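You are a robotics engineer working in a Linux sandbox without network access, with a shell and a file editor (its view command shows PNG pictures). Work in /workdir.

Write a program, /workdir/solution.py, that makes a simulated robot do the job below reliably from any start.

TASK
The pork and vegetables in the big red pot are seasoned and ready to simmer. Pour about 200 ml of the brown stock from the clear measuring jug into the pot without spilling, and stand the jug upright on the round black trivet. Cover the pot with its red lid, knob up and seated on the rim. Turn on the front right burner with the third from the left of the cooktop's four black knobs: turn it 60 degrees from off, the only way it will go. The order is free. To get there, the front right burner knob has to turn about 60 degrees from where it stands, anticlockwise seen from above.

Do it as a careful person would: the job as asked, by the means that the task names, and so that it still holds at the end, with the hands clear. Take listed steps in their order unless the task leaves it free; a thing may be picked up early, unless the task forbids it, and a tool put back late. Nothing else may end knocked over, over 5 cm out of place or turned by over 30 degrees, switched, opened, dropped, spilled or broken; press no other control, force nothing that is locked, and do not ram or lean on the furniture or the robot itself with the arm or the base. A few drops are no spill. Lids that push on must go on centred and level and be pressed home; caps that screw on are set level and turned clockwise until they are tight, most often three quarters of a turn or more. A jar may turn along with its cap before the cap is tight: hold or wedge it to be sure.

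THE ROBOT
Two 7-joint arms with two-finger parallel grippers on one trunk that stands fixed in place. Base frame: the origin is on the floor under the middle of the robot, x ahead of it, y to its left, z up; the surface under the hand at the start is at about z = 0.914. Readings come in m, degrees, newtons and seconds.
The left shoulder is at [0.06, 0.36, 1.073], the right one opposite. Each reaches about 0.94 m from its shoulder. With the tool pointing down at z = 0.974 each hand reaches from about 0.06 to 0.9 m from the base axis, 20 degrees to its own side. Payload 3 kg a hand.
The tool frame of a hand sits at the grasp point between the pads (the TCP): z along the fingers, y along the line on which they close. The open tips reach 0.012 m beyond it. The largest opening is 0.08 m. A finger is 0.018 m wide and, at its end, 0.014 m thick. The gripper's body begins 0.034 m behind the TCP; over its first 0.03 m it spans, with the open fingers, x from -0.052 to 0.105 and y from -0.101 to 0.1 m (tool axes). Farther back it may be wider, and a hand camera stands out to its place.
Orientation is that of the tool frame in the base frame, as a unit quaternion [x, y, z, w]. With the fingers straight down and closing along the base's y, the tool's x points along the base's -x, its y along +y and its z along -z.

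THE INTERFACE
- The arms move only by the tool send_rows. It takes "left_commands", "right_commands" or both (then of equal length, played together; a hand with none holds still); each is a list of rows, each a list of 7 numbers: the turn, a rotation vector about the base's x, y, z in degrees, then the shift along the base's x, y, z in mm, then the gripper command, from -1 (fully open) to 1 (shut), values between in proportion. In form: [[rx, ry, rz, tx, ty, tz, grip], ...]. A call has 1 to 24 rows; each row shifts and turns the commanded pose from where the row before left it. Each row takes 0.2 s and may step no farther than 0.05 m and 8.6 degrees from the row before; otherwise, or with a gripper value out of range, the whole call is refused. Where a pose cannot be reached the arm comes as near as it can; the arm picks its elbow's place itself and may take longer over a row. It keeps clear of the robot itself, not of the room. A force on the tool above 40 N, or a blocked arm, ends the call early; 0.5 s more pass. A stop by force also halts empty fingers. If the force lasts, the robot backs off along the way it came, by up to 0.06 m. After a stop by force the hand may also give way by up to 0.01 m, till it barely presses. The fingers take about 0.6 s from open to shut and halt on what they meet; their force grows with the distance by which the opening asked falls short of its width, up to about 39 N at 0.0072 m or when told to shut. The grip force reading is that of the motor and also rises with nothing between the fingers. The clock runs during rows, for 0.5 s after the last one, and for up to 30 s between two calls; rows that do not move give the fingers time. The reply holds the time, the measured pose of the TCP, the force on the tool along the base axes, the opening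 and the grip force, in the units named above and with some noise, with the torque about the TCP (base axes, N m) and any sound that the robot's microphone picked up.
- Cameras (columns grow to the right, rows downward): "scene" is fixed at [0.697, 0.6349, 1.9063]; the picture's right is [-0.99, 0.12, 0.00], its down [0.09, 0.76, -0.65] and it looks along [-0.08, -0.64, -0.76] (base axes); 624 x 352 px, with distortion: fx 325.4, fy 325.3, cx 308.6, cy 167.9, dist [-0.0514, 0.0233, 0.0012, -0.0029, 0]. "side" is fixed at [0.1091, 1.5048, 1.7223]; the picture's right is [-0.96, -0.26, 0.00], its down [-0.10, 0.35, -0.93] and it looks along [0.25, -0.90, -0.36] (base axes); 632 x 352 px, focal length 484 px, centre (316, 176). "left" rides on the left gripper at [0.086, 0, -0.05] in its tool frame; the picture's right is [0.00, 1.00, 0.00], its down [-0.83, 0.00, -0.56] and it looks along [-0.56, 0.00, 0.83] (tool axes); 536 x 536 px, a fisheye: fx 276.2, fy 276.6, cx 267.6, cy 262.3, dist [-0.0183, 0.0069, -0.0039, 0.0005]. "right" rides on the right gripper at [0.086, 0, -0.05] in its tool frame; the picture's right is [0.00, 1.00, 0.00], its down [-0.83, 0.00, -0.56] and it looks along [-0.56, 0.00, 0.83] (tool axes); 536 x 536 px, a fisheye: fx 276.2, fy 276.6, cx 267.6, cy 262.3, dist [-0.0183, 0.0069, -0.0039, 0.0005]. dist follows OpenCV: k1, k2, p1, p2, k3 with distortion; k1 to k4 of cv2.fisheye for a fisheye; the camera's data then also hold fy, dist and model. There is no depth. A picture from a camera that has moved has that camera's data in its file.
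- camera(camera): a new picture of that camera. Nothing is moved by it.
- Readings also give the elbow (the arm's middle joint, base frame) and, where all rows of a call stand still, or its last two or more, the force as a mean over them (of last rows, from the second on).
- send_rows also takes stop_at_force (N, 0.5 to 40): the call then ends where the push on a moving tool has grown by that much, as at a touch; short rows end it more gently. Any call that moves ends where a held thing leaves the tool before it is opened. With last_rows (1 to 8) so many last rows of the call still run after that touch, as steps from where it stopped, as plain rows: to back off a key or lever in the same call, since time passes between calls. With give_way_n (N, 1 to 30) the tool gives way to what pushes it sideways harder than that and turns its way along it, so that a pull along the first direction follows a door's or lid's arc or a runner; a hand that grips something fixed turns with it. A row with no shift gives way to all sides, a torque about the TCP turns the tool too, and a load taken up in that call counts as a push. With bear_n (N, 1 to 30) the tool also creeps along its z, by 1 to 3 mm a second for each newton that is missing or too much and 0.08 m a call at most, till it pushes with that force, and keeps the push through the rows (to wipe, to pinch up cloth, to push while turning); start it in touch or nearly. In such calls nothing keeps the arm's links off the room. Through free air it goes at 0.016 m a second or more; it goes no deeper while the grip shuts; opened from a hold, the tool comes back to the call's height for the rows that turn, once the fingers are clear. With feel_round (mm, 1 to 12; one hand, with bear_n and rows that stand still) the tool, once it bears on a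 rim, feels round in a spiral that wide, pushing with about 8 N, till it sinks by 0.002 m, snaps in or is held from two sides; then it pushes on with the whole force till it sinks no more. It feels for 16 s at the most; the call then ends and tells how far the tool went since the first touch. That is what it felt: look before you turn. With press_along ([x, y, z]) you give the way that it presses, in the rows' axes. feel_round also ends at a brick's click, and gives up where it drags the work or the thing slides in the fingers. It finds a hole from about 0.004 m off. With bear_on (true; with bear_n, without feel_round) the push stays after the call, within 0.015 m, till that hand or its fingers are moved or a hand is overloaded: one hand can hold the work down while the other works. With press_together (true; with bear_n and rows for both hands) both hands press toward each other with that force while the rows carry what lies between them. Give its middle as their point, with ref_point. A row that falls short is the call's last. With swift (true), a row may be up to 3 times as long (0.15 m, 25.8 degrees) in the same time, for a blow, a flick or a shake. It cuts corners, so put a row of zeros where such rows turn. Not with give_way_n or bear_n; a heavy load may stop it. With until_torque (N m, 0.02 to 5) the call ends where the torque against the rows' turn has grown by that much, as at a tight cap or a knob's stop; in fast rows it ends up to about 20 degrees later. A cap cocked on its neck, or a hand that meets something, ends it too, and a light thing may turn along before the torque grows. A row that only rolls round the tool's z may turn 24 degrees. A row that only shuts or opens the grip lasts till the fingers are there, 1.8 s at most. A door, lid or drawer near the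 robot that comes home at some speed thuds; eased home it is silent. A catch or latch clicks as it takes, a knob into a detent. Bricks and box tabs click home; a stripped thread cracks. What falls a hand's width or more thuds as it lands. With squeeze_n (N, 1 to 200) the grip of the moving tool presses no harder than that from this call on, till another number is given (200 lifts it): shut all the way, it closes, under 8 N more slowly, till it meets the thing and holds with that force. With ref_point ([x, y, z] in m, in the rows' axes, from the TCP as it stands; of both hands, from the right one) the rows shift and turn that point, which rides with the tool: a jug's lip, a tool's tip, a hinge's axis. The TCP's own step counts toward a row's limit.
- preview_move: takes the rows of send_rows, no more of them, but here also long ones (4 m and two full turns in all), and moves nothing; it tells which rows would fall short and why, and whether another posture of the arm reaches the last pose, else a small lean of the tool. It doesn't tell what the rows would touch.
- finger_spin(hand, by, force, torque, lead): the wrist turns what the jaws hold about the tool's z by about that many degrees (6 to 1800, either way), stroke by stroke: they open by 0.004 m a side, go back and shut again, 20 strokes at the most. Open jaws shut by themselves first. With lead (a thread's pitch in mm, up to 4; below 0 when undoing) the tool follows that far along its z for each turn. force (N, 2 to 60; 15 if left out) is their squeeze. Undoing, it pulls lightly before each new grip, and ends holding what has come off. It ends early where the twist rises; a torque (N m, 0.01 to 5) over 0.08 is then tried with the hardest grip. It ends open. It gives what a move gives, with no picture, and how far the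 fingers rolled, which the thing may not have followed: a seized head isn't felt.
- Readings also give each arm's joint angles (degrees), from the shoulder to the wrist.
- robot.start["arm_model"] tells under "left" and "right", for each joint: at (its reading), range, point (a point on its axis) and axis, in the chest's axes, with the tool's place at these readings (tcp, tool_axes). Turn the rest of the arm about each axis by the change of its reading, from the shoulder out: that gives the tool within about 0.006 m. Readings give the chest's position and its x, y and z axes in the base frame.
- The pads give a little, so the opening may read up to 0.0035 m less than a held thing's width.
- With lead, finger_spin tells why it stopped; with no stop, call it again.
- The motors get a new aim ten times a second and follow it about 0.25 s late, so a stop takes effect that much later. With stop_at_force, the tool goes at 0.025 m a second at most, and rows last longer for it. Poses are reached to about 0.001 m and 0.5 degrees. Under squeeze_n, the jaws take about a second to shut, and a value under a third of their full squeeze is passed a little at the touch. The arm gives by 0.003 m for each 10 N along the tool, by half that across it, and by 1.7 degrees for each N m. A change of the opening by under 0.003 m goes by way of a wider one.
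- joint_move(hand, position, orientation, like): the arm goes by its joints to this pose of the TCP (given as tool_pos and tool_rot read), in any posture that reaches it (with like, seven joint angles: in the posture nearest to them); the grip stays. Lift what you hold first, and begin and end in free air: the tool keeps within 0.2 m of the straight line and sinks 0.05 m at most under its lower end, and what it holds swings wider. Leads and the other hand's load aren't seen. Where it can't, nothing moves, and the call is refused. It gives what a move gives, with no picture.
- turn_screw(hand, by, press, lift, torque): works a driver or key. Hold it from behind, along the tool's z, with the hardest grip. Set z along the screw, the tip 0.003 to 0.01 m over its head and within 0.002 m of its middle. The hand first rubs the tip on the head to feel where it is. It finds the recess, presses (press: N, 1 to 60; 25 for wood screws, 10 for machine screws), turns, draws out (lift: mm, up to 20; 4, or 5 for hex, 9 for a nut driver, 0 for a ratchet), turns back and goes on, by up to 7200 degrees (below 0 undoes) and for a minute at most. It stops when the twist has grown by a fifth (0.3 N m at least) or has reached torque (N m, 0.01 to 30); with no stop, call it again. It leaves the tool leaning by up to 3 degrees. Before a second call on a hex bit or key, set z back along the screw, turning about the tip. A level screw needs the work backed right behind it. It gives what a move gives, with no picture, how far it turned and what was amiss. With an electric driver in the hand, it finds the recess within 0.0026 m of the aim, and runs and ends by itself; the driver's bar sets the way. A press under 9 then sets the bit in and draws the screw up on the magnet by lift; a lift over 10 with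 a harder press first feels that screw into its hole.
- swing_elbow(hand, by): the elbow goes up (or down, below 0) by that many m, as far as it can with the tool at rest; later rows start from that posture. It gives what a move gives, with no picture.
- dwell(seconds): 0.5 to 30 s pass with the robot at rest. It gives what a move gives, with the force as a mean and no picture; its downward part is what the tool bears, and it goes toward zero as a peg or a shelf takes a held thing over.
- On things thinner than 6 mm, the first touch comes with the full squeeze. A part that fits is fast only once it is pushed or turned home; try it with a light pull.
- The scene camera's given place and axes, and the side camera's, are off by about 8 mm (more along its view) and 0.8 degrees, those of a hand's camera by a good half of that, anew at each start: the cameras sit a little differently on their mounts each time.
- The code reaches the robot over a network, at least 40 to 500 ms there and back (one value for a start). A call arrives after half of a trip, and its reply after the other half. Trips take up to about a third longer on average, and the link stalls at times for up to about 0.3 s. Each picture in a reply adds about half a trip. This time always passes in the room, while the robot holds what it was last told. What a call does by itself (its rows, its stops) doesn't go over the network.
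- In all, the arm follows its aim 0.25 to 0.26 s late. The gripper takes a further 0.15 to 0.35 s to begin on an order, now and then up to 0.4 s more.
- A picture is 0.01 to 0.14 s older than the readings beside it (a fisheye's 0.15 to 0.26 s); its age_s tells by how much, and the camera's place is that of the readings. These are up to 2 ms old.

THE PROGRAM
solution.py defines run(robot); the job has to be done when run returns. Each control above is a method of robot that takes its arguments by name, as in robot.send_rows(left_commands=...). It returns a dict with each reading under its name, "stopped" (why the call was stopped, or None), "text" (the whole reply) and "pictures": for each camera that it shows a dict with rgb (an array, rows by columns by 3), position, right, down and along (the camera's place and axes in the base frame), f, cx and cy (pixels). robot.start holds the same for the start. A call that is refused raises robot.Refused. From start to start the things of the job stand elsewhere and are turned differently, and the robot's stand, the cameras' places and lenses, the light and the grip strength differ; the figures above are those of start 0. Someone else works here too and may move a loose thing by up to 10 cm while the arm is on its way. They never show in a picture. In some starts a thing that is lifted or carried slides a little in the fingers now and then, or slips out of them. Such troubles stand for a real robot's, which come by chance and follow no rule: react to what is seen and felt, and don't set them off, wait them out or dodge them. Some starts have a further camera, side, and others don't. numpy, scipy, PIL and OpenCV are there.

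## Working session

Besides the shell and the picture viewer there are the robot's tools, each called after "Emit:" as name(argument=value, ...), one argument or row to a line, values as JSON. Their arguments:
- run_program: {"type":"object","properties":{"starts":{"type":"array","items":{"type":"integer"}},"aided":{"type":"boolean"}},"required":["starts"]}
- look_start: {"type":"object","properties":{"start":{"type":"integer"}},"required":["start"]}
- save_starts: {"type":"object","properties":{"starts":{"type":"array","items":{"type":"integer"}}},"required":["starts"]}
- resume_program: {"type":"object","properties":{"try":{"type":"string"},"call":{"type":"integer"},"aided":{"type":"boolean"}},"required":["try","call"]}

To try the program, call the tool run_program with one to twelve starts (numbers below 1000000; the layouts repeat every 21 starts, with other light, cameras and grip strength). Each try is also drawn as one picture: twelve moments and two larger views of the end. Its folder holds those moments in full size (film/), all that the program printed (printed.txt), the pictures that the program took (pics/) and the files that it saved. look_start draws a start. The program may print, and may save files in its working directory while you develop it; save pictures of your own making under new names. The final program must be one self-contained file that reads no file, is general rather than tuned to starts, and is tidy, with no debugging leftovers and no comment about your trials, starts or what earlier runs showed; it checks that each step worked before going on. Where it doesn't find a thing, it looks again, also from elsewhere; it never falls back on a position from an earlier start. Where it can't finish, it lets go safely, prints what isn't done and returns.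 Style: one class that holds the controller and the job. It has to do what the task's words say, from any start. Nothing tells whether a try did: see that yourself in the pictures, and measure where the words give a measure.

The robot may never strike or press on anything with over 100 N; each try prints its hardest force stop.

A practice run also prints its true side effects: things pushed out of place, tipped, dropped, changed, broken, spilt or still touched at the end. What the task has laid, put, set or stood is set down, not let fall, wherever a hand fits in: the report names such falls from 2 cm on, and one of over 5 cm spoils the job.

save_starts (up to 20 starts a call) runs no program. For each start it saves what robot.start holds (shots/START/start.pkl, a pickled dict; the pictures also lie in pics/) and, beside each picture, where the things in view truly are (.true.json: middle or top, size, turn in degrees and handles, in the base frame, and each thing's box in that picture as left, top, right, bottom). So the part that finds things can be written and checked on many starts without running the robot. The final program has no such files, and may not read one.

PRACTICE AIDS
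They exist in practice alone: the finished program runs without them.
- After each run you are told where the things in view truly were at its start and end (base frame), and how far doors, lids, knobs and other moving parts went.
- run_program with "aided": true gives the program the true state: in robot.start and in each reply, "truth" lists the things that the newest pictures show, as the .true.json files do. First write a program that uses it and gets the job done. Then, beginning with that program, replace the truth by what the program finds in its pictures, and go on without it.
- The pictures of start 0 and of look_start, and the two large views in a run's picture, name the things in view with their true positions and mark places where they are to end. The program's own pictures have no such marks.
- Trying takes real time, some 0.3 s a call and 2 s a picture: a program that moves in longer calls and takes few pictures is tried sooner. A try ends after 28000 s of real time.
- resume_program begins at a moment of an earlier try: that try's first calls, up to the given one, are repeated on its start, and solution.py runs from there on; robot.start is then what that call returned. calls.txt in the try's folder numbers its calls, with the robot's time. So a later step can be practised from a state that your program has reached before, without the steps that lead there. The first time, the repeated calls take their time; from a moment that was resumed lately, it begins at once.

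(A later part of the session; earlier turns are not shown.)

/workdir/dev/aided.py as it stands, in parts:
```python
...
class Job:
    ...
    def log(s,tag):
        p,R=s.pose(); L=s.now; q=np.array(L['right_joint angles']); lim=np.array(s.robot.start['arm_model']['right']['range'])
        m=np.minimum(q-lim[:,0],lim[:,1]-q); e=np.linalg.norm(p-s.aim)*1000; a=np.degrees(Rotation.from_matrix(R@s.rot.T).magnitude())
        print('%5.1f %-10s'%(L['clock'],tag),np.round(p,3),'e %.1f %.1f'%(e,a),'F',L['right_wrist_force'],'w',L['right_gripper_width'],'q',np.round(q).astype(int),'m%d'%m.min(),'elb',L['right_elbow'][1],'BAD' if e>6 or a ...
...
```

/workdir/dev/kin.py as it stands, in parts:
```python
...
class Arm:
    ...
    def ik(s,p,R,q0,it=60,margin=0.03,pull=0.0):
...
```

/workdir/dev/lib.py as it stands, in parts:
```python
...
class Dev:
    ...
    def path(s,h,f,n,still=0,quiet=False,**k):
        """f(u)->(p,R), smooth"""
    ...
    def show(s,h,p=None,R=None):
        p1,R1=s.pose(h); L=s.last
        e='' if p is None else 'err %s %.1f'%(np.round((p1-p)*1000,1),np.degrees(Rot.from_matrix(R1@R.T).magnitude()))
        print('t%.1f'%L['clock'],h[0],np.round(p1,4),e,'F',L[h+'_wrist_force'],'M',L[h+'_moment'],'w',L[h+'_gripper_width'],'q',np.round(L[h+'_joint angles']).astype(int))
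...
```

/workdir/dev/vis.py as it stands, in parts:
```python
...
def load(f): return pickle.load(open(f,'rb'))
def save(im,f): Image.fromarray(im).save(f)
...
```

```bash
cd /workdir; cut -c1-400 runs/011_start3/printed.txt | sed 's/F \[[^]]*\] w [0-9.]*//' | grep -v '^left_'
```

```text
like [ -5. -14.  26. 106.   6.  87.  20.] err 0.0 dt 2.6
  7.7 jm         [ 0.5   -0.151  1.25 ] e 0.7 0.2  q [ -5 -14  26 106   6  86  20] m67 elb -0.3239 
clock: 7.7
right_tool_pos: [0.5001, -0.1507, 1.25]
right_tool_rot: [0.0, 1.0, 0.001, 0.001]
right_wrist_force: [0.2, 0.4, -0.7]
right_moment: [0.01, 0.0, 0.0]
right_gripper_width: 0.0799
right_grasp_force: 0.1
right_joint angles: [-5.2, -14.5, 26.3, 106.5, 6.5, 86.5, 20.0]
right_elbow: [0.0555, -0.3239, 1.3968]
chest position: [0.0001, 0.0001, 1.0731]
chest axes: [[1.0, 0.0, 0.0], [0.0, 1.0, 0.0], [0.0, 0.0, 1.0]]
like [-31. -20.  47. 106.  14.  88.  13.] err 0.0001 dt 2.5
 10.2 jm         [ 0.5  -0.15  1.25] e 0.3 0.2  q [-31 -20  46 106  14  88  13] m68 elb -0.2827 
like [-39. -24.  52. 106.  18.  89.  10.] err 0.0 dt 1.2
 11.4 jm         [ 0.5  -0.15  1.25] e 0.5 0.1  q [-36 -22  50 106  17  89  11] m68 elb -0.2686 
 12.6            [ 0.499 -0.149  1.252] e 1.0 0.2  q [-36 -22  50 106  17  89  12] m68 elb -0.2657 
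 13.9            [ 0.5   -0.15   1.253] e 0.9 0.2  q [-36 -22  50 105  17  89  12] m68 elb -0.2653 
 15.1            [ 0.5   -0.15   1.256] e 0.6 0.2  q [-36 -22  50 105  17  90  12] m69 elb -0.2653 
 17.2            [ 0.501 -0.15   1.256] e 1.2 0.2  q [-29 -19  46 105  14  89 -16] m69 elb -0.2858 
 19.3            [ 0.5   -0.15   1.253] e 0.7 0.1  q [-25 -18  43 105  12  88 -45] m68 elb -0.2912 
 21.3            [ 0.5   -0.149  1.253] e 0.7 0.2  q [-20 -17  38 106  10  88 -73] m68 elb -0.3014 
 23.4            [ 0.5   -0.15   1.252] e 0.6 0.3  q [ -14  -16   34  106    9   87 -102] m68 elb -0.3104 
 25.4            [ 0.501 -0.15   1.251] e 0.7 0.2  q [ -12  -15   32  106    8   87 -132] m68 elb -0.3113 
 27.6            [ 0.5   -0.15   1.249] e 0.7 0.3  q [  -8  -15   29  106    7   86 -161] m48 elb -0.3178 
 29.4            [ 0.5  -0.15  1.25] e 0.5 0.3  q [  -8  -29   30  124    6   61 -157] m49 elb -0.3053 
 31.3            [ 0.5   -0.149  1.25 ] e 1.1 0.2  q [ -13  -40   36  138    0   36 -148] m35 elb -0.2772 
 33.1            [ 0.5  -0.15  1.25] e 0.6 0.2  q [ -26  -53   49  149   -6   12 -132] m24 elb -0.2078 
 35.0            [ 0.501 -0.15   1.25 ] e 0.9 0.2  q [ -43  -75   64  155   -4   -6 -116] m19 elb -0.1048 
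 36.6            [ 0.549 -0.202  1.246] e 4.6 0.3  q [ -46  -56   57  151  -12   -9 -124] m22 elb -0.143 
 38.1            [ 0.599 -0.254  1.249] e 3.9 0.2  q [ -42  -36   47  143  -18   -2 -134] m30 elb -0.2215 
 39.6            [ 0.65  -0.302  1.25 ] e 1.8 0.1  q [ -33  -20   36  132  -14    9 -151] m41 elb -0.2982 
 41.0            [ 0.701 -0.352  1.249] e 1.9 0.2  q [ -28   -8   28  118   -7   24 -166] m43 elb -0.3399 
 42.8            [ 0.66  -0.267  1.233] e 2.0 0.2  q [ -24  -14   31  128  -10   18 -158] m46 elb -0.3169 
 44.5            [ 0.617 -0.184  1.215] e 1.7 0.3  q [ -25  -21   41  134  -11   12 -150] m39 elb -0.2881 
 46.2            [ 0.572 -0.1    1.2  ] e 2.7 0.1  q [ -27  -27   51  138  -11    8 -142] m35 elb -0.2569 
 47.8            [ 0.534 -0.016  1.181] e 2.0 0.2  q [ -31  -32   64  138  -13    5 -132] m36 elb -0.2253 
 49.5            [0.491 0.067 1.166] e 1.3 0.1  q [ -35  -39   75  135  -10    4 -126] m37 elb -0.1909 
 51.1            [0.45  0.15  1.147] e 2.9 0.2  q [ -38  -46   85  129   -9    4 -119] m37 elb -0.1588 
like [ 24. -30.  26. 150. -96.  60. -53.] err 0.0001 dt 3.2
 54.3 jm         [ 0.45 -0.1   1.2 ] e 0.5 0.3  q [ 24 -30  26 149 -95  60 -54] m24 elb -0.3636 
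like [ 24. -31.  26. 149. -95.  59. -55.] err 0.0001 dt 1.1
 55.4 jm         [ 0.45 -0.1   1.21] e 0.5 0.4  q [ 24 -31  26 149 -94  59 -55] m25 elb -0.3667 
like [ 23. -33.  18. 150. -97.  49. -58.] err 0.0 dt 1.3
 56.7 jm         [ 0.47 -0.13  1.21] e 0.5 0.2  q [ 23 -34  18 150 -97  49 -58] m24 elb -0.3797 
 58.2            [ 0.527 -0.184  1.221] e 1.4 0.2  q [ 20 -31   6 145 -96  34 -69] m29 elb -0.3834 
 59.6            [ 0.586 -0.239  1.23 ] e 1.7 0.3  q [ 18 -24  -5 137 -84  22 -89] m36 elb -0.3831 
 61.1            [ 0.645 -0.297  1.239] e 2.8 0.3  q [  24  -16  -18  129  -54   20 -122] m44 elb -0.3906 
 62.7            [ 0.701 -0.348  1.249] e 2.5 0.2  q [  33   -8  -31  117  -23   27 -154] m54 elb -0.3794 
 64.4            [ 0.659 -0.266  1.235] e 2.1 0.2  q [  31  -13  -22  125  -38   24 -138] m48 elb -0.3851 
 66.1            [ 0.617 -0.183  1.217] e 0.9 0.3  q [  30  -16  -12  130  -51   22 -122] m43 elb -0.3782 
 67.8            [ 0.579 -0.101  1.2  ] e 3.8 0.2  q [  29  -15   -3  132  -63   22 -106] m42 elb -0.3632 
 69.5            [ 0.532 -0.015  1.184] e 1.8 0.2  q [ 31 -13   6 131 -73  25 -91] m43 elb -0.3489 
 71.1            [0.492 0.07  1.168] e 3.9 0.3  q [ 34  -7  14 127 -81  31 -80] m47 elb -0.3245 
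 72.8            [0.45  0.152 1.151] e 2.4 0.2  q [ 38   0  20 120 -88  38 -71] m53 elb -0.2868 
 76.1 swing      [0.451 0.151 1.152] e 2.0 0.3  q [ -25   36   98  122 -109   69  -76] m52 elb -0.3581 
[0.2541, -0.3581, 1.3384]
 77.7 swing      [0.451 0.152 1.151] e 2.3 0.2  q [-29  12  92 121 -95  48 -72] m53 elb -0.3192 
[0.1493, -0.3192, 1.3819]
{'stopped': None, 'text': 'right hand would fall short: row 1 (row 1: the arm is stretched; short by 0.011 m and 0.0 degrees; no clear posture reaches the last pose from here)', 'right hand would fall short': 'row 1 (row 1: the arm is stretched; short by 0.011 m and 0.0 degrees; no clear posture reaches the last pose from here)', 'truth': [{'name': 'stock jug', 'centre': [0.474, -0.166, 0.986], 's
 80.8            [0.449 0.4   1.149] e 1.6 0.3  q [  41   55   57   61 -110   73  -91] m44 elb -0.1185 
clock: 80.8
right_tool_pos: [0.4491, 0.4005, 1.1488]
right_tool_rot: [0.836, 0.111, 0.533, -0.068]
right_wrist_force: [0.1, 0.3, -0.6]
right_moment: [0.01, -0.02, 0.01]
right_gripper_width: 0.0799
right_grasp_force: 0.0
right_joint angles: [41.3, 54.8, 57.3, 61.3, -109.6, 73.2, -91.0]
right_elbow: [0.2271, -0.1185, 1.2209]
right joints allow a turn about the tool's z of: [210.0, -110.0]
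chest position: [0.0001, 0.0001, 1.0731]
chest axes: [[1.0, 0.0001, 0.0], [-0.0001, 1.0, 0.0], [0.0, 0.0, 1.0]]
```

```bash
cd /workdir && ls -la --time-style=full-iso runs/010_start1 | cut -c30- | head -20; ls -ld --time-style=full-iso runs/*; cat > dev/k2.py <<'E'
import sys; sys.path.insert(0,'dev')
from kin import *
from scipy.spatial.transform import Rotation
def frame(a): return Rotation.from_euler('ZYZ',[a[0],180-a[1],a[2]],degrees=True).as_matrix()
arm=Arm(pickle.load(open('shots/3/start.pkl','rb')),'right')
for q0,pa,aa,pb,ab,q1 in pickle.load(open('runs/011_start3/rec.pkl','rb')):
    q=q0
    for u in np.linspace(0,1,9)[1:]:
        q,e=arm.ik(pa+u*(pb-pa),frame(aa+u*(ab-aa)),q)
    print(np.degrees(q1).round().astype(int),np.degrees(q1-q).round(1))
E
python dev/k2.py
```

```text
4096 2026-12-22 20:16:11.819553617 +0000 .
4096 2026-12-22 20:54:48.895449560 +0000 ..
2458 1970-01-01 00:00:00.000000000 +0000 calls.txt
4096 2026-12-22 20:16:11.799553618 +0000 film
8459 1970-01-01 00:00:00.000000000 +0000 film.png
4096 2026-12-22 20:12:09.903627657 +0000 pics
4601 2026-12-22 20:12:16.559564182 +0000 printed.txt
4765 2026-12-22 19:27:44.627684176 +0000 snap_01_A.pkl
5778 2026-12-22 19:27:50.015579724 +0000 snap_02_B.pkl
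5815 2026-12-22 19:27:57.628761316 +0000 snap_03_C.pkl
6297 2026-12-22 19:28:04.156284132 +0000 snap_04_D.pkl
6384 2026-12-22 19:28:09.851520501 +0000 snap_05_E.pkl
6830 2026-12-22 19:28:15.460071670 +0000 snap_06_J0.pkl
6828 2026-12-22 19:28:20.995418032 +0000 snap_07_J1.pkl
6837 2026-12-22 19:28:26.089875614 +0000 snap_08_J2.pkl
6913 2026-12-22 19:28:31.064891552 +0000 snap_09_J3.pkl
6913 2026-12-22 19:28:39.068087588 +0000 snap_10_T0.pkl
6913 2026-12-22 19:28:43.254592650 +0000 snap_11_T1.pkl
7209 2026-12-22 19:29:37.328365440 +0000 snap_12_K0.pkl
drwxr-xr-x 4 agent agent 4096 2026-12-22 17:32:47.751993907 +0000 runs/003_start0
drwxr-xr-x 4 agent agent 4096 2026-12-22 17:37:00.203982570 +0000 runs/004_start0
drwxr-xr-x 4 agent agent 4096 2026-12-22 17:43:43.267964468 +0000 runs/005_start0
drwxr-xr-x 4 agent agent 4096 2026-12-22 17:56:43.287929439 +0000 runs/006_start0
drwxr-xr-x 4 agent agent 4096 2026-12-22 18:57:00.747766982 +0000 runs/007_start0
drwxr-xr-x 4 agent agent 4096 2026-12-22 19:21:29.419701026 +0000 runs/008_start4
drwxr-xr-x 4 agent agent 4096 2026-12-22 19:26:19.215688012 +0000 runs/009_start1
drwxr-xr-x 4 agent agent 4096 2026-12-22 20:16:11.819553617 +0000 runs/010_start1
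drwxr-xr-x 4 agent agent 4096 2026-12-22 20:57:05.795443412 +0000 runs/011_start3
[-29 -19  46 105  14  89 -16] [ 1.   0.6 -0.7 -0.2 -0.5 -0.   0.5]
[-25 -18  43 105  12  88 -45] [-1.1 -0.1  0.8 -0.   0.4  0.1 -0.3]
[-20 -17  38 106  10  88 -73] [ 1.   0.2 -0.8  0.  -0.2 -0.1  0.4]
[ -15  -16   34  106    9   87 -102] [ 1.   0.2 -0.8  0.1 -0.3 -0.  -0. ]
[ -12  -15   32  106    8   87 -132] [-1.7 -0.1  1.3 -0.1  0.4  0.1 -0.6]
[  -8  -15   29  106    7   86 -161] [ 1.   0.1 -0.8  0.2 -0.2 -0.3 -0. ]
[  -8  -29   30  124    6   61 -157] [-0.7 -0.2  0.4  0.1  0.7 -0.  -0.6]
[ -13  -40   36  138    0   36 -148] [-0.2  0.2  0.2 -0.2  0.1  0.2 -0.2]
[ -26  -53   49  149   -6   12 -132] [ 0.1  0.4 -0.4 -0.1 -1.5  0.   1.3]
[ -43  -75   64  155   -4   -6 -116] [-0.1  0.  -0.2 -0.1 -1.2 -0.   1. ]
[ -46  -56   57  151  -12   -9 -124] [-0.2 -0.2 -0.1  0.7 -1.  -1.1  0.8]
[ -42  -36   47  143  -18   -2 -134] [ 0.6  0.3 -1.   0.4 -1.3 -0.3  0.5]
[ -33  -20   36  132  -14    9 -151] [-1.6 -0.4  1.6  0.1  3.2 -0.5 -2.8]
[ -28   -8   28  118   -7   24 -166] [ 1.   0.2 -1.1 -0.  -0.2 -0.3 -0.2]
[ -24  -15   31  128  -10   18 -158] [ 0.8  0.5 -1.  -0.2 -1.4 -0.2  1. ]
[ -25  -21   41  134  -11   12 -150] [-1.6 -0.3  1.5  0.1  0.7 -0.1 -0.3]
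[ -27  -27   51  138  -11    8 -142] [ 0.1 -0.6  0.2  0.5  1.4 -0.1 -1. ]
[ -31  -32   64  138  -13    5 -132] [-0.2  0.4 -0.1 -0.  -2.  -0.2  1.7]
[ -35  -39   75  135  -10    4 -126] [-0.1 -0.6  0.4  0.   2.2  0.2 -1.6]
[ -38  -46   85  129   -9    4 -119] [-0.2  0.1  0.1 -0.  -1.7  0.   1.6]
[ 20 -31   6 145 -96  34 -69] [-0.2 -0.1  0.2 -0.1 -0.  -0.2 -0.1]
[ 18 -24  -5 137 -84  22 -89] [-0.3  0.3  0.3 -0.3 -0.5 -0.3  0.5]
[  24  -16  -18  129  -54   20 -122] [-0.2  0.4  0.1 -0.3  0.9  0.1 -0.8]
[  33   -8  -31  117  -23   27 -154] [-0.3  0.2  0.4 -0.1  0.  -0.1  0.1]
[  31  -13  -22  125  -38   24 -138] [-0.3  0.1  0.5 -0.4  0.2  0.6 -0.1]
[  30  -16  -12  130  -51   22 -122] [-0.1  0.   0.3 -0.3  0.3  0.5 -0.1]
[  29  -15   -3  132  -63   22 -106] [-0.3  0.6  0.1 -0.6  0.   0.1 -0.1]
[ 31 -13   6 131 -73  25 -91] [-0.1 -0.   0.3 -0.2  0.8  0.4 -0.5]
[ 34  -7  14 127 -81  31 -80] [-0.2  0.5  0.6 -0.6  0.3  0.6 -0.4]
[ 38   0  20 121 -88  38 -71] [-0.1  0.3  0.4 -0.5  0.   0.5 -0.2]
```

```bash
cd /workdir && ls -l --time-style=+%H:%M:%S runs/010_start1/*.pkl | awk '{print $6,$7}' | sed 's/runs.*snap_//' | tr '\n' ' '; echo; for r in 007_start0 008_start4; do ls -l --time-style=+%H:%M:%S runs/$r/*.pkl runs/$r/printed.txt| awk '{print $6,$7}' | sed 's/runs.*\///' | tr '\n' ' '; tail -1 runs/$r/calls.txt; done; cat runs/011_start3/calls.txt | tail -2; ls -l --time-style=+%H:%M:%S runs/011_start3; ps aux | head -20
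```

```text
19:27:44 01_A.pkl 19:27:50 02_B.pkl 19:27:57 03_C.pkl 19:28:04 04_D.pkl 19:28:09 05_E.pkl 19:28:15 06_J0.pkl 19:28:20 07_J1.pkl 19:28:26 08_J2.pkl 19:28:31 09_J3.pkl 19:28:39 10_T0.pkl 19:28:43 11_T1.pkl 19:29:37 12_K0.pkl 19:29:42 13_S0.pkl 19:29:46 14_S1.pkl 19:29:53 15_S2.pkl 19:31:01 16_P0.pkl 19:31:56 17_P1.pkl 19:57:24 18_V0.pkl 19:58:24 19_V1.pkl 19:59:55 20_V2.pkl 20:00:37 21_V3.pkl 20:01:07 22_Q0.pkl 20:01:30 23_Q1.pkl 20:02:11 24_L0.pkl 20:02:33 25_L1.pkl 20:03:04 26_L2.pkl 20:04:03 27_M0.pkl 20:04:59 28_M1.pkl 20:05:44 29_M2.pkl 20:06:55 30_N0.pkl 20:07:27 31_N1.pkl 20:08:15 32_N2.pkl 20:10:49 33_N3.pkl 20:12:09 34_N4.pkl 
18:55:44 printed.txt 17:58:30 snap_01_right.pkl 17:58:36 snap_02_right.pkl 17:59:05 snap_03_right.pkl 17:59:21 snap_04_right.pkl 17:59:23 snap_05_side.pkl 18:32:14 snap_06_right.pkl 18:32:33 snap_07_side.pkl 18:47:08 snap_08_right.pkl 18:47:19 snap_09_side.pkl 18:54:47 snap_10_right.pkl 18:54:59 snap_11_right.pkl 18:55:30 snap_12_right.pkl 18:55:42 snap_13_right.pkl 18:55:46 snap_14_right.pkl 71 196.5 s camera
19:20:58 printed.txt 19:00:10 snap_01_right.pkl 19:00:27 snap_02_right.pkl 19:00:37 snap_03_right.pkl 19:00:44 snap_04_right.pkl 19:19:58 snap_05_right.pkl 19:20:06 snap_06_right.pkl 19:20:09 snap_07_right.pkl 19:20:17 snap_08_right.pkl 19:20:23 snap_09_right.pkl 19:20:26 snap_10_right.pkl 19:20:36 snap_11_right.pkl 19:21:00 snap_12_right.pkl 71 138.6 s camera
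43 78.1 s preview_move
44 80.8 s send_rows
total 1436
-rw-r--r-- 1 agent agent     882 00:00:00 calls.txt
drwxr-xr-x 2 agent agent    4096 20:57:05 film
-rw-r--r-- 1 agent agent 1413837 00:00:00 film.png
drwxr-xr-x 2 agent agent    4096 20:54:49 pics
-rw-r--r-- 1 agent agent   10514 20:56:50 printed.txt
-rw-r--r-- 1 agent agent   11852 20:56:50 rec.pkl
-rw-r--r-- 1 agent agent   14882 20:54:48 solution.py
USER       PID %CPU %MEM    VSZ   RSS TTY      STAT START   TIME COMMAND
root         1  0.2  0.3  65256 12888 ?        S<Ll 17:20   0:29 /process_api --firecracker-init --addr 0.0.0.0:2024 --max-ws-buffer-size 32768 --block-local-connections --log-vsock-port 5002 --control-vsock-port 5001 --listen-vsock-port 2024 --tcp-readiness-only --auth-required
root         2  0.0  0.0      0     0 ?        S    17:20   0:00 [kthreadd]
root         3  0.0  0.0      0     0 ?        S    17:20   0:00 [pool_workqueue_release]
root         4  0.0  0.0      0     0 ?        I<   17:20   0:00 [kworker/R-rcu_gp]
root         5  0.0  0.0      0     0 ?        I<   17:20   0:00 [kworker/R-sync_wq]
root         6  0.0  0.0      0     0 ?        I<   17:20   0:00 [kworker/R-kvfree_rcu_reclaim]
root         7  0.0  0.0      0     0 ?        I<   17:20   0:00 [kworker/R-slub_flushwq]
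root         8  0.0  0.0      0     0 ?        I<   17:20   0:00 [kworker/R-netns]
root         9  0.0  0.0      0     0 ?        I    17:20   0:00 [kworker/0:0-cgroup_pidlist_destroy]
root        10  0.0  0.0      0     0 ?        I<   17:20   0:00 [kworker/0:0H-kblockd]
root        13  0.0  0.0      0     0 ?        I<   17:20   0:00 [kworker/R-mm_percpu_wq]
root        14  0.0  0.0      0     0 ?        S    17:20   0:00 [ksoftirqd/0]
root        15  0.0  0.0      0     0 ?        I    17:20   0:00 [rcu_preempt]
root        16  0.0  0.0      0     0 ?        S    17:20   0:00 [rcu_exp_par_gp_kthread_worker/0]
root        17  0.0  0.0      0     0 ?        S    17:20   0:00 [rcu_exp_gp_kthread_worker]
root        18  0.0  0.0      0     0 ?        S    17:20   0:00 [migration/0]
root        19  0.0  0.0      0     0 ?        I<   17:20   0:00 [kworker/R-vmap_drain]
root        20  0.0  0.0      0     0 ?        I<   17:20   0:00 [kworker/R-vmap_drain_helpers]
root        21  0.0  0.0      0     0 ?        S    17:20   0:00 [cpuhp/0]
```

```bash
cd /workdir && cat dev/e5.py; cat runs/007_start0/calls.txt | tr '\n' ';'; echo; cut -c1-170 runs/007_start0/printed.txt | sed 's/M \[[^]]*\]//' | head -90; ls -l --time-style=+%H:%M:%S runs/006_start0/*.pkl runs/006_start0/printed.txt runs/006_start0/solution.py runs/005_start0/solution.py runs/005_start0/printed.txt| awk '{print $6,$7}'; tail -1 runs/006_start0/calls.txt runs/005_start0/calls.txt
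```

```text
def run(robot):
    d=Dev(robot); h='right'
    d.move('left',[0.3,0.6,1.35])
    t=d.truth['stock jug']; yaw=t['yaw']; hv=Rz(yaw)[:,0]; side=Rz(yaw+180)[:,1]
    pot=np.array(d.truth['red pot rim']['top']); triv=np.array(d.truth['trivet']['centre']); lid=np.array(d.truth['pot lid']['handles'][0])
    ax=np.array(t['centre'])-0.0145*hv; ax[2]=0.914
    R=tool(yaw+180,90,True); g=ax+0.086*hv+[0,0,0.127]
    d.move(h,[0.45,-0.2,1.25])
    d.jmove(h,g+0.05*hv+[0,0,0.08],R,like=[20,-10,20,150,-100,50,-35]); d.setgrip(h,-0.2)
    d.move(h,g+0.05*hv,R,quiet=True); d.snap(h)
    d.move(h,g,R,step=0.01,still=2)
    d.setgrip(h,1,6); d.snap(h)
    d.pivot(h,ax-0.047*hv,side*33)
    d.move(h,d.cmd[h][0]+[0,0,0.19],step=0.015)
    lipT=R.T@(ax-0.072*hv+[0,0,0.145]-g)
    def at(lip,head,tilt):
        Q=tool(head,90-tilt,True); return lip-Q@lipT,Q
    L=pot+[-0.045,0,0.07]
    d.move(h,*at(L+[-0.1,0,0.07],-5,40),step=0.015,turn=2.5); d.snap(h)
    d.move(h,*at(L,-5,48),step=0.015,turn=2); d.snap(h); d.snap('side')
    w0=d.dwell(10)[h+'_mean force'][2]
    for tilt in np.arange(50,80,1.5):
        d.move(h,*at(L-[0,0,0.0012*(tilt-50)],-5,tilt),turn=0.5,quiet=True)
        print('tilt',tilt)
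        d.dwell(2); r=d.dwell(5)
        if tilt in(59,62): d.snap(h); d.snap('side')
        if r[h+'_mean force'][2]-w0>1.95: break
    print(r['text'])
    d.move(h,*at(L+[0,0,0.02],-5,45),step=0.01,turn=2); d.dwell(10)
    d.move(h,*at(L+[-0.12,0,0.08],-5,25),step=0.015,turn=2)
    top=np.r_[triv[:2],0.932]; head=22
    edge=top+0.047*Rz(head)[:,0]
    edgeT=R.T@(ax-0.047*hv-g)
    Q=tool(head,90-20,True)
    d.move(h,edge-Q@edgeT+[-0.03,-0.2,0.16],Q,step=0.015,turn=2); d.snap(h)
    d.move(h,edge-Q@edgeT+[0,0,0.06],Q,step=0.015,turn=2); d.snap(h); d.dwell(2)
    d.move(h,edge-Q@edgeT,Q,step=0.005)
    d.pivot(h,edge,-20*Rz(head)[:,1]); print(d.jug())
    d.setgrip(h,-0.2); d.move(h,d.cmd[h][0]-0.06*Rz(head)[:,0]); d.snap(h); print(d.jug())
    d.move(h,d.cmd[h][0]+[0,0,0.15])
    d.move(h,[0.45,-0.15,1.2],tool(0,45,True))
    d.move(h,*view_pose(lid,-50,12,0.2,True)) if 0 else None
    d.move(h,*view_pose(lid,-60,50,0.2,True)); d.snap(h)
    d.move(h,*view_pose(lid,-60,35,0.18,True)); d.snap(h)
1 4.7 s send_rows;2 7.4 s send_rows;3 10.7 s joint_move;4 12.9 s send_rows;5 14.2 s send_rows;6 14.4 s camera;7 16.6 s send_rows;8 19.1 s send_rows;9 19.4 s camera;10 22.6 s send_rows;11 25.9 s send_rows;12 30.2 s send_rows;13 30.5 s camera;14 33.1 s send_rows;15 33.3 s camera;16 33.6 s camera;17 44.5 s dwell;18 46.2 s send_rows;19 48.9 s dwell;20 54.6 s dwell;21 56.1 s send_rows;22 58.8 s dwell;23 64.5 s dwell;24 65.9 s send_rows;25 68.6 s dwell;26 74.3 s dwell;27 75.8 s send_rows;28 78.5 s dwell;29 84.2 s dwell;30 85.5 s send_rows;31 88.3 s dwell;32 94.0 s dwell;33 95.5 s send_rows;34 98.2 s dwell;35 103.9 s dwell;36 105.2 s send_rows;37 108.0 s dwell;38 113.7 s dwell;39 113.9 s camera;40 114.2 s camera;41 115.6 s send_rows;42 118.3 s dwell;43 124.0 s dwell;44 125.6 s send_rows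;45 128.3 s dwell;46 134.0 s dwell;47 134.2 s camera;48 134.5 s camera;49 136.2 s send_rows;50 138.9 s dwell;51 144.6 s dwell;52 147.4 s send_rows;53 158.1 s dwell;54 161.2 s send_rows;55 166.9 s send_rows;56 168.6 s send_rows;57 168.8 s camera;58 172.9 s send_rows;59 173.1 s camera;60 175.9 s dwell;61 179.2 s send_rows;62 182.3 s send_rows;63 184.4 s send_rows;64 185.8 s send_rows;65 186.0 s camera;66 187.8 s send_rows;67 190.9 s send_rows;68 194.4 s send_rows;69 194.7 s camera;70 196.3 s send_rows;71 196.5 s camera;
t4.7 l [0.3014 0.6009 1.3506] err [1.4 0.9 0.6] 0.0 F [-0.4, -0.1, 0.0]  w 0.0799 q [ 32 -52 -36 105 -31 117  -7]
t7.4 r [ 0.4502 -0.1986  1.2511] err [0.2 1.4 1.1] 0.1 F [0.7, 0.0, -0.6]  w 0.0802 q [ -2 -26  19 117   8  88  15]
t10.7 r [ 0.4407 -0.0873  1.1211] err [-0.1  0.2  0.1] 0.3 F [0.2, -1.2, -0.1]  w 0.0802 q [ 20 -20  37 151 -95  69 -43]
t12.9 r [ 0.441  -0.0876  1.1211]  F [0.4, 0.0, -0.5]  w 0.0481 q [ 20 -20  37 151 -95  69 -43]
t16.6 r [ 0.4891 -0.1023  1.0408] err [ 0.5 -0.2 -0.2] 0.2 F [-0.7, 1.2, 0.1]  w 0.0481 q [  14   -3   37  149 -108   77  -31]
t19.1 r [ 0.489  -0.1023  1.0408]  F [0.1, -0.1, -0.4]  w 0.0221 q [  14   -3   37  149 -108   77  -31]
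t22.6 r [ 0.5755 -0.1288  1.0935] err [ 0.2 -0.2  0.6] 0.3 F [0.9, -0.1, -5.8]  w 0.0219 q [  8  -9  21 135 -79  36 -71]
t25.9 r [ 0.5752 -0.1289  1.2823] err [-0.1 -0.3 -0.6] 0.3 F [0.5, -0.2, -6.5]  w 0.0219 q [  13  -19   16  123  -52   44 -103]
t30.2 r [ 0.6224 -0.3888  1.281 ] err [-0.5 -0.4 -0.8] 0.4 F [0.8, -0.6, -6.7]  w 0.0219 q [  23  -24  -24  130  -28   23 -158]
t33.1 r [ 0.7373 -0.3904  1.2287] err [ 0.9 -0.8 -0.7] 0.3 F [0.4, -0.3, -6.3]  w 0.0219 q [  32    1  -35  111   -3   26 -175]
dwell 44.5 [0.01, 0.0, -6.12] [0.02, 0.04, -0.01] jug c[0.746, -0.392, 1.14] yaw 175.0 tilt 47 ft [1.027, 1.253] h [0.697, -0.387, 1.204]
tilt 50.0
dwell 48.9 [0.08, -0.02, -5.97] [-0.02, -0.01, 0.0] jug c[0.746, -0.391, 1.143] yaw 175.0 tilt 49 ft [1.03, 1.256] h [0.699, -0.387, 1.208]
dwell 54.6 [-0.04, -0.13, -6.02] [-0.01, 0.05, -0.01] jug c[0.746, -0.391, 1.143] yaw 175.0 tilt 49 ft [1.03, 1.256] h [0.699, -0.387, 1.208]
tilt 51.5
dwell 58.8 [-0.11, 0.14, -5.95] [0.02, -0.01, 0.01] jug c[0.747, -0.391, 1.144] yaw 175.0 tilt 50 ft [1.031, 1.258] h [0.701, -0.387, 1.211]
dwell 64.5 [0.05, -0.14, -5.97] [0.03, 0.03, 0.0] jug c[0.747, -0.391, 1.144] yaw 175.0 tilt 50 ft [1.031, 1.258] h [0.701, -0.387, 1.211]
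tilt 53.0
dwell 68.6 [0.06, -0.02, -5.94] [-0.02, -0.04, -0.01] jug c[0.747, -0.391, 1.146] yaw 175.0 tilt 52 ft [1.033, 1.259] h [0.703, -0.387, 1.214]
dwell 74.3 [0.02, -0.06, -6.02] [0.03, 0.02, -0.02] jug c[0.747, -0.391, 1.146] yaw 175.0 tilt 52 ft [1.033, 1.259] h [0.703, -0.387, 1.214]
tilt 54.5
dwell 78.5 [-0.08, -0.14, -5.94] [-0.05, 0.01, 0.03] jug c[0.748, -0.391, 1.147] yaw 175.0 tilt 53 ft [1.034, 1.26] h [0.706, -0.388, 1.216]
dwell 84.2 [0.0, 0.18, -5.96] [0.04, -0.01, 0.01] jug c[0.748, -0.391, 1.147] yaw 175.0 tilt 53 ft [1.034, 1.26] h [0.706, -0.388, 1.216]
tilt 56.0
dwell 88.3 [-0.09, -0.17, -5.74] [-0.03, -0.05, 0.0] jug c[0.749, -0.391, 1.148] yaw 175.0 tilt 55 ft [1.035, 1.26] h [0.708, -0.388, 1.218]
dwell 94.0 [0.01, 0.13, -5.69] [-0.02, 0.01, 0.01] jug c[0.749, -0.391, 1.148] yaw 175.0 tilt 55 ft [1.035, 1.26] h [0.708, -0.388, 1.218]
tilt 57.5
dwell 98.2 [-0.03, -0.1, -5.33] [-0.01, -0.03, -0.03] jug c[0.75, -0.391, 1.149] yaw 176.0 tilt 56 ft [1.037, 1.262] h [0.711, -0.388, 1.22]
dwell 103.9 [0.01, -0.09, -5.26] [-0.01, -0.03, 0.01] jug c[0.75, -0.391, 1.149] yaw 176.0 tilt 56 ft [1.037, 1.262] h [0.711, -0.388, 1.22]
tilt 59.0
dwell 108.0 [-0.12, -0.03, -5.13] [0.02, -0.03, -0.01] jug c[0.751, -0.392, 1.15] yaw 175.0 tilt 58 ft [1.038, 1.263] h [0.714, -0.389, 1.222]
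dwell 113.7 [0.05, 0.08, -4.9] [0.02, -0.09, -0.02] jug c[0.751, -0.392, 1.15] yaw 175.0 tilt 58 ft [1.038, 1.263] h [0.714, -0.389, 1.222]
tilt 60.5
dwell 118.3 [-0.06, 0.05, -4.73] [-0.02, -0.08, 0.01] jug c[0.752, -0.392, 1.151] yaw 175.0 tilt 59 ft [1.039, 1.262] h [0.718, -0.389, 1.224]
dwell 124.0 [0.02, -0.11, -4.51] [0.01, -0.05, -0.02] jug c[0.752, -0.392, 1.151] yaw 175.0 tilt 59 ft [1.039, 1.263] h [0.718, -0.389, 1.224]
tilt 62.0
dwell 128.3 [0.14, -0.09, -4.43] [-0.01, -0.05, 0.0] jug c[0.754, -0.392, 1.152] yaw 175.0 tilt 61 ft [1.041, 1.263] h [0.721, -0.389, 1.226]
dwell 134.0 [-0.03, 0.03, -4.33] [-0.04, -0.05, -0.03] jug c[0.754, -0.392, 1.152] yaw 175.0 tilt 61 ft [1.041, 1.263] h [0.721, -0.389, 1.226]
tilt 63.5
dwell 138.9 [-0.04, -0.12, -4.18] [0.01, -0.1, 0.0] jug c[0.754, -0.392, 1.153] yaw 175.0 tilt 62 ft [1.043, 1.264] h [0.723, -0.389, 1.228]
dwell 144.6 [-0.03, 0.1, -3.9] [-0.01, -0.06, 0.0] jug c[0.754, -0.392, 1.153] yaw 175.0 tilt 62 ft [1.043, 1.264] h [0.724, -0.389, 1.228]
clock: 144.6
left_tool_pos: [0.3015, 0.6009, 1.3505]
left_tool_rot: [0.0, 1.0, 0.0, 0.0]
left_wrist_force: [0.4, 0.6, -0.6]
left_mean force: [-0.01, 0.06, 0.01]
left_moment: [0.02, 0.0, 0.02]
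left_gripper_width: 0.0799
left_grasp_force: 0.1
left_joint angles: [33.4, -52.5, -35.8, 105.3, -31.5, 117.4, -6.1]
left_elbow: [-0.089, 0.5166, 1.3205]
right_tool_pos: [0.7692, -0.3931, 1.2418]
right_tool_rot: [0.973, -0.041, 0.229, 0.008]
right_wrist_force: [-0.9, -0.2, -3.6]
right_mean force: [-0.03, 0.1, -3.9]
right_moment: [-0.01, -0.06, 0.0]
right_gripper_width: 0.0219
right_grasp_force: 38.9
right_joint angles: [26.6, 14.1, -33.4, 86.5, 9.2, 55.2, -182.9]
right_elbow: [0.2113, -0.3344, 1.3647]
chest position: [-0.0001, -0.0001, 1.073]
chest axes: [[1.0, 0.0, -0.0001], [0.0, 1.0, 0.0001], [0.0001, -0.0001, 1.0]]
t147.4 r [ 0.7312 -0.3895  1.2426] err [ 0.2 -0.3 -0.4] 0.2 F [-0.1, 0.5, -3.8]  w 0.0219 q [  31   -2  -33  113   -7   24 -172]
dwell 158.1 [-0.07, 0.02, -3.97] [-0.03, -0.01, 0.02] jug c[0.745, -0.391, 1.154] yaw 175.0 tilt 44 ft [1.042, 1.267] h [0.692, -0.386, 1.215]
t161.2 r [ 0.5853 -0.3858  1.254 ] err [ 0.5  1.1 -0.5] 0.3 F [0.3, 0.7, -3.9]  w 0.0219 q [  -1  -26  -10  144  -51   -4 -135]
t168.6 r [0.4621 0.0244 1.2561] err [ 0.1  0.3 -0.7] 0.2 F [0.5, -0.5, -3.2]  w 0.0219 q [ -10  -33   43  138  -52   -3 -105]
t172.9 r [0.4932 0.2243 1.1559] err [ 1.2  0.2 -0.9] 0.2 F [0.8, 0.2, -4.2]  w 0.0219 q [-58 -42  97 110 -43   1 -92]
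dwell 175.9 [-0.14, 0.16, -3.85] [-0.07, 0.2, 0.02] jug c[0.538, 0.242, 1.081] yaw -158.0 tilt 20 ft [0.983, 1.179] h [0.47, 0.215, 1.115]
t179.2 r [0.4917 0.224  1.0965] err [-0.3 -0.1 -0.3] 0.3 F [0.1, 0.8, -3.3]  w 0.0219 q [-60 -52  97 113 -41  -6 -84]
t182.3 r [0.4453 0.2044 1.0588] err [ 1.  -0.4 -0.2] 0.2 F [0.4, -0.2, -0.6]  w 0.0219 q [ -51  -49  103  115 -114   26  -10]
jug c[0.511, 0.231, 1.005] yaw -158.0 tilt 0 ft [0.932, 1.077] h [0.437, 0.201, 1.012]
t184.4 r [0.4448 0.205  1.0578]  F [0.0, -0.1, -0.3]  w 0.048 q [ -51  -49  103  115 -114   26  -10]
t185.8 r [0.3895 0.1822 1.0581] err [ 0.9 -0.1 -0.9] 0.3 F [-1.1, 0.2, 0.2]  w 0.048 q [ -38  -47   97  125 -110   29  -13]
jug c[0.511, 0.231, 1.004] yaw -158.0 tilt 0 ft [0.932, 1.077] h [0.437, 0.201, 1.012]
t187.8 r [0.3888 0.1824 1.2103] err [0.2 0.1 1.3] 0.3 F [-1.4, 0.5, 0.2]  w 0.048 q [ -26  -40   77  121 -102   20  -36]
t190.9 r [ 0.4495 -0.1502  1.2   ] err [-0.5 -0.2  0. ] 0.4 F [0.4, -0.1, -0.5]  w 0.048 q [  28  -40    4  150  -35   35 -125]
t194.4 r [ 0.489  -0.2805  1.0338] err [ 0.9  0.6 -0.1] 0.3 F [0.2, -0.3, -0.5]  w 0.048 q [-19 -11  53 147 -71  74 -42]
t196.3 r [ 0.4921 -0.2855  0.9929] err [ 1.4  0.1 -0.7] 0.1 F [-0.6, -0.8, 0.6]  w 0.048 q [-19  14  58 145 -88 104 -27]
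17:43:28 runs/005_start0/printed.txt
17:39:13 runs/005_start0/solution.py
17:56:25 runs/006_start0/printed.txt
17:51:09 runs/006_start0/snap_01_right.pkl
17:52:05 runs/006_start0/snap_02_right.pkl
17:52:07 runs/006_start0/snap_03_side.pkl
17:52:25 runs/006_start0/snap_04_right.pkl
17:53:19 runs/006_start0/snap_05_right.pkl
17:53:20 runs/006_start0/snap_06_side.pkl
17:53:42 runs/006_start0/snap_07_right.pkl
17:54:59 runs/006_start0/snap_08_right.pkl
17:55:01 runs/006_start0/snap_09_side.pkl
17:55:21 runs/006_start0/snap_10_right.pkl
17:56:11 runs/006_start0/snap_11_right.pkl
17:56:12 runs/006_start0/snap_12_side.pkl
17:50:49 runs/006_start0/solution.pytail: option used in invalid context -- 1
```

```bash
cd /workdir && cat > dev/show.py <<'E'
import sys,pickle,glob,numpy as np,cv2
from PIL import Image
# show.py cols scale files...
cols=int(sys.argv[1]);sc=float(sys.argv[2]);ims=[]
for f in sys.argv[3:]:
    im=cv2.resize(pickle.load(open(f,'rb'))['rgb'],None,fx=sc,fy=sc,interpolation=cv2.INTER_AREA if sc<1 else cv2.INTER_CUBIC)
    cv2.putText(im,f.split('start')[-1].replace('/snap','').replace('.pkl',''),(3,12),0,0.45,(255,255,0),1); ims.append(im)
while len(ims)%cols: ims.append(ims[0]*0)
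Image.fromarray(np.vstack([np.hstack(ims[i:i+cols]) for i in range(0,len(ims),cols)])).save('v/m.png')
E
python dev/show.py 3 0.85 runs/010_start1/snap_0[1-9]*.pkl
```

```text
(no output)
```

View /workdir/v/m.png

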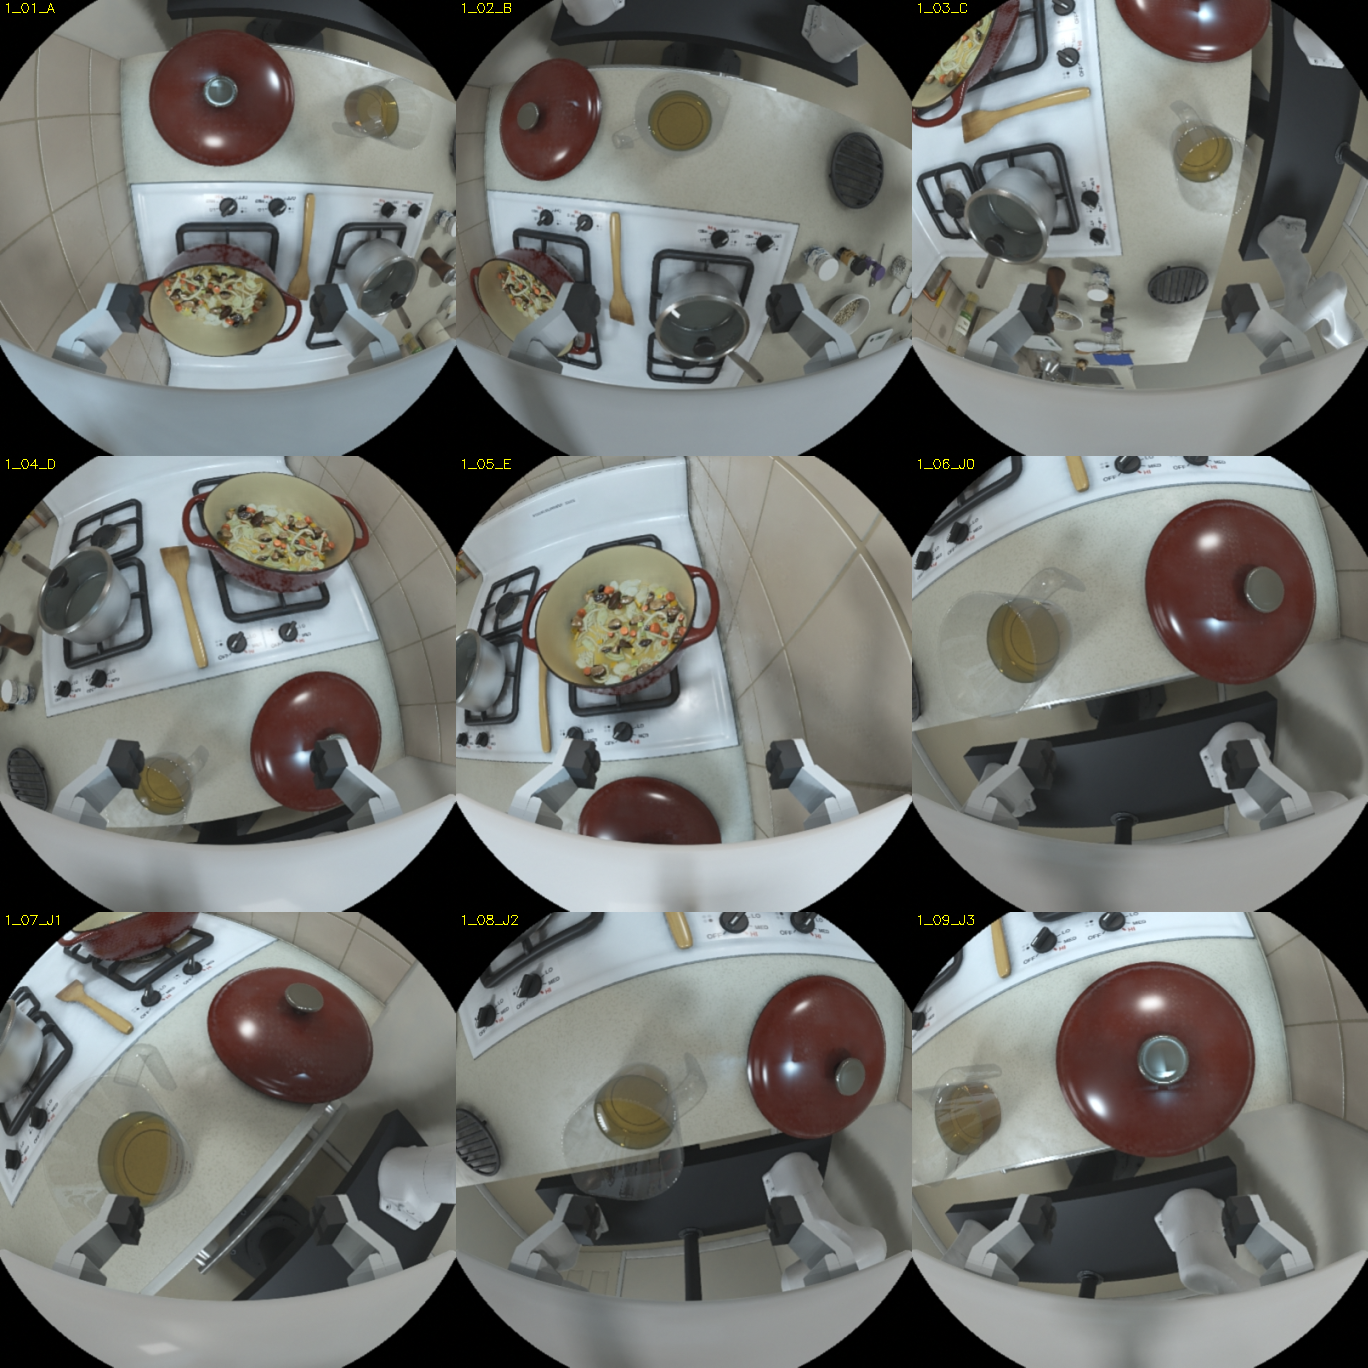

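```bash
cd /workdir && cat > dev/calib.py <<'E'
import numpy as np, cv2, pickle, glob, sys, time
from scipy.spatial.transform import Rotation
from scipy.optimize import least_squares
COUNTER=0.914
def cam(pic,m):
    C=np.array([pic['right'],pic['down'],pic['along']]).T
    return np.array(pic['position'])+C@m[:3], C@Rotation.from_rotvec(m[3:]).as_matrix()
def project(pic,P,m):
    o,C=cam(pic,m); d=(np.asarray(P)-o)@C; r=np.maximum(np.hypot(d[...,0],d[...,1]),1e-9); t=np.arctan2(r,d[...,2])
    s=t*np.polyval([*pic['dist'][::-1],1],t*t)/r
    return np.stack([pic['f']*d[...,0]*s+pic['cx'],pic['fy']*d[...,1]*s+pic['cy']],-1)
def clear(pic,uv):
    u,v=uv[...,0]-pic['cx'],uv[...,1]-pic['cy']
    return (np.hypot(u,v)<262)&(v<60)|((np.abs(u)<75)&(v<170)&(v>0)&(pic['opening']>0.075))
def calibrate(pics,m=np.zeros(6),res=0.0015,verbose=False):
    X,Y=np.meshgrid(np.arange(0.35,1.0,res),np.arange(-0.65,0.45,res)); G=np.dstack([X,Y,X*0+COUNTER]); maps=[]
    for p in pics:
        uv=project(p,G,m).astype(np.float32); g=np.log(cv2.cvtColor(p['rgb'],cv2.COLOR_RGB2GRAY).astype(np.float32)+12)
        g=cv2.remap(g,uv[...,0],uv[...,1],cv2.INTER_CUBIC); g=cv2.GaussianBlur(g,(0,0),0.7)-cv2.GaussianBlur(g,(0,0),6)
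        ok=cv2.erode(clear(p,uv).astype(np.uint8),np.ones((21,21),np.uint8))
        maps.append((np.clip(128+110*g,0,255).astype(np.uint8),ok))
    A=[];B=[];I=[]
    for i in range(len(pics)):
        for j in range(i):
            a=cv2.goodFeaturesToTrack(maps[i][0],150,0.002,10,mask=maps[i][1]&maps[j][1],blockSize=7)
            if a is None: continue
            k=dict(winSize=(17,17),maxLevel=2)
            b,s1,_=cv2.calcOpticalFlowPyrLK(maps[i][0],maps[j][0],a,None,**k); c,s2,_=cv2.calcOpticalFlowPyrLK(maps[j][0],maps[i][0],b,None,**k)
            for pa,pb,pc in zip(a[:,0],b[:,0],c[:,0]):
                if np.hypot(*(pa-pc))>0.4 or np.hypot(*(pa-pb))>16: continue
                u,v=(cv2.getRectSubPix(maps[n][0],(17,17),tuple(map(float,q))).ravel().astype(float) for n,q in((i,pa),(j,pb)))
                if min(u.std(),v.std())<1e-3 or np.corrcoef(u,v)[0,1]<0.85: continue
                rays=[]
                for n,q in((i,pa),(j,pb)):
                    o,C=cam(pics[n],m); d=C.T@(np.array([0.35+q[0]*res,-0.65+q[1]*res,COUNTER])-o); rays.append(d/np.linalg.norm(d))
                A.append(rays[0]);B.append(rays[1]);I.append((i,j))
    A,B,I=np.array(A),np.array(B),np.array(I)
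    def geo(m):
        o,C=map(np.array,zip(*[cam(p,m) for p in pics]))
        a=np.einsum('nij,nj->ni',C[I[:,0]],A); b=np.einsum('nij,nj->ni',C[I[:,1]],B); n=np.cross(a,b); l=np.linalg.norm(n,axis=1); d=o[I[:,1]]-o[I[:,0]]
        t=np.einsum('ij,ij->i',np.cross(d,b),n)/l**2
        return np.einsum('ij,ij->i',d,n)/l, o[I[:,0]]+t[:,None]*a
    f=lambda m: np.r_[geo(m)[0]/0.0004,m[:3]/0.01,m[3:]/0.015]
    x=m
    for sc in(10,3,1): r=least_squares(f,x,loss='cauchy',f_scale=sc,x_scale=0.005); x=r.x
    e,P=geo(x); inl=np.abs(e)<0.0008
    if verbose:
        sd=np.sqrt(np.diag(np.linalg.inv(r.jac.T@r.jac)))
        print('n',len(e),inl.sum(),'t',(x[:3]*1000).round(1),'w',np.degrees(x[3:]).round(2),'sd',(sd[:3]*1000).round(1),np.degrees(sd[3:]).round(2),'mad %.2f'%(1000*np.median(abs(e))),'z',np.percentile(P[inl,2],[10,25,50,75]).round(4))
    return x
if __name__=='__main__':
    pics=[pickle.load(open(f,'rb')) for f in sorted(glob.glob('runs/010_start1/snap_0*.pkl'))]
    for sel in(range(9),range(5),(0,2,3),(1,2,3,4),(0,2,3,6),(1,2,5,6,7)):
        t=time.time(); m=calibrate([pics[i] for i in sel],verbose=True); m=calibrate([pics[i] for i in sel],m,verbose=True); print(time.time()-t)
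E
python dev/calib.py
```

```text
n 756 490 t [ 1.5  4.2 -1.2] w [-0.37 -0.04  0.01] sd [0.2 0.3 0.1] [0.03 0.02 0.01] mad 0.54 z [0.913  0.9144 0.9177 0.9288]
n 820 526 t [ 1.   3.6 -1.2] w [-0.45  0.01  0.01] sd [0.1 0.2 0.1] [0.02 0.02 0.01] mad 0.53 z [0.913  0.9145 0.9182 0.9309]
2.428825616836548
n 378 265 t [ 1.   4.3 -0.5] w [-0.36 -0.01  0.01] sd [0.3 0.4 0.3] [0.05 0.02 0.02] mad 0.46 z [0.9102 0.9157 0.9198 0.9366]
n 406 287 t [ 1.1  4.1 -0.7] w [-0.4  -0.02  0.01] sd [0.2 0.3 0.3] [0.04 0.02 0.02] mad 0.47 z [0.9114 0.9165 0.9219 0.9398]
0.8365428447723389
n 202 154 t [-0.9  0.3  2.9] w [-0.72 -0.02  0.02] sd [0.9 0.5 1.9] [0.01 0.02 0.02] mad 0.38 z [0.8957 0.9015 0.9802 1.049 ]
n 225 171 t [-1.4  0.   4.3] w [-0.7  -0.04  0.01] sd [0.5 0.3 1. ] [0.01 0.01 0.02] mad 0.37 z [0.8891 0.8974 0.9664 1.0437]
0.45952868461608887
n 221 165 t [ 1.3  1.5 -2.3] w [-0.74  0.01  0.03] sd [0.1 0.1 0.2] [0.01 0.01 0.03] mad 0.38 z [0.9149 0.9183 0.943  1.0211]
n 231 167 t [ 1.3  1.4 -2.2] w [-0.74 -0.    0.03] sd [0.1 0.1 0.3] [0.01 0.01 0.03] mad 0.38 z [0.9147 0.9183 0.9398 1.037 ]
0.7314565181732178
n 266 192 t [ 1.8  5.6 -0.2] w [-0.17 -0.11  0.03] sd [0.3 0.6 0.3] [0.08 0.03 0.03] mad 0.41 z [0.9124 0.9143 0.9228 0.9492]
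n 299 216 t [ 1.   4.  -0.5] w [-0.4  -0.02  0.03] sd [0.3 0.4 0.3] [0.04 0.02 0.03] mad 0.43 z [0.9105 0.914  0.923  0.9493]
0.7893033027648926
n 173 103 t [ 2.3  4.  -1.2] w [-0.35  0.01 -0.32] sd [0.3 0.5 0.3] [0.07 0.04 0.08] mad 0.61 z [0.9115 0.9122 0.9138 0.9168]
n 198 127 t [ 2.5  3.9 -1.2] w [-0.36 -0.01 -0.33] sd [0.3 0.3 0.3] [0.05 0.03 0.06] mad 0.53 z [0.9115 0.9125 0.9146 0.9212]
0.8957657814025879
```

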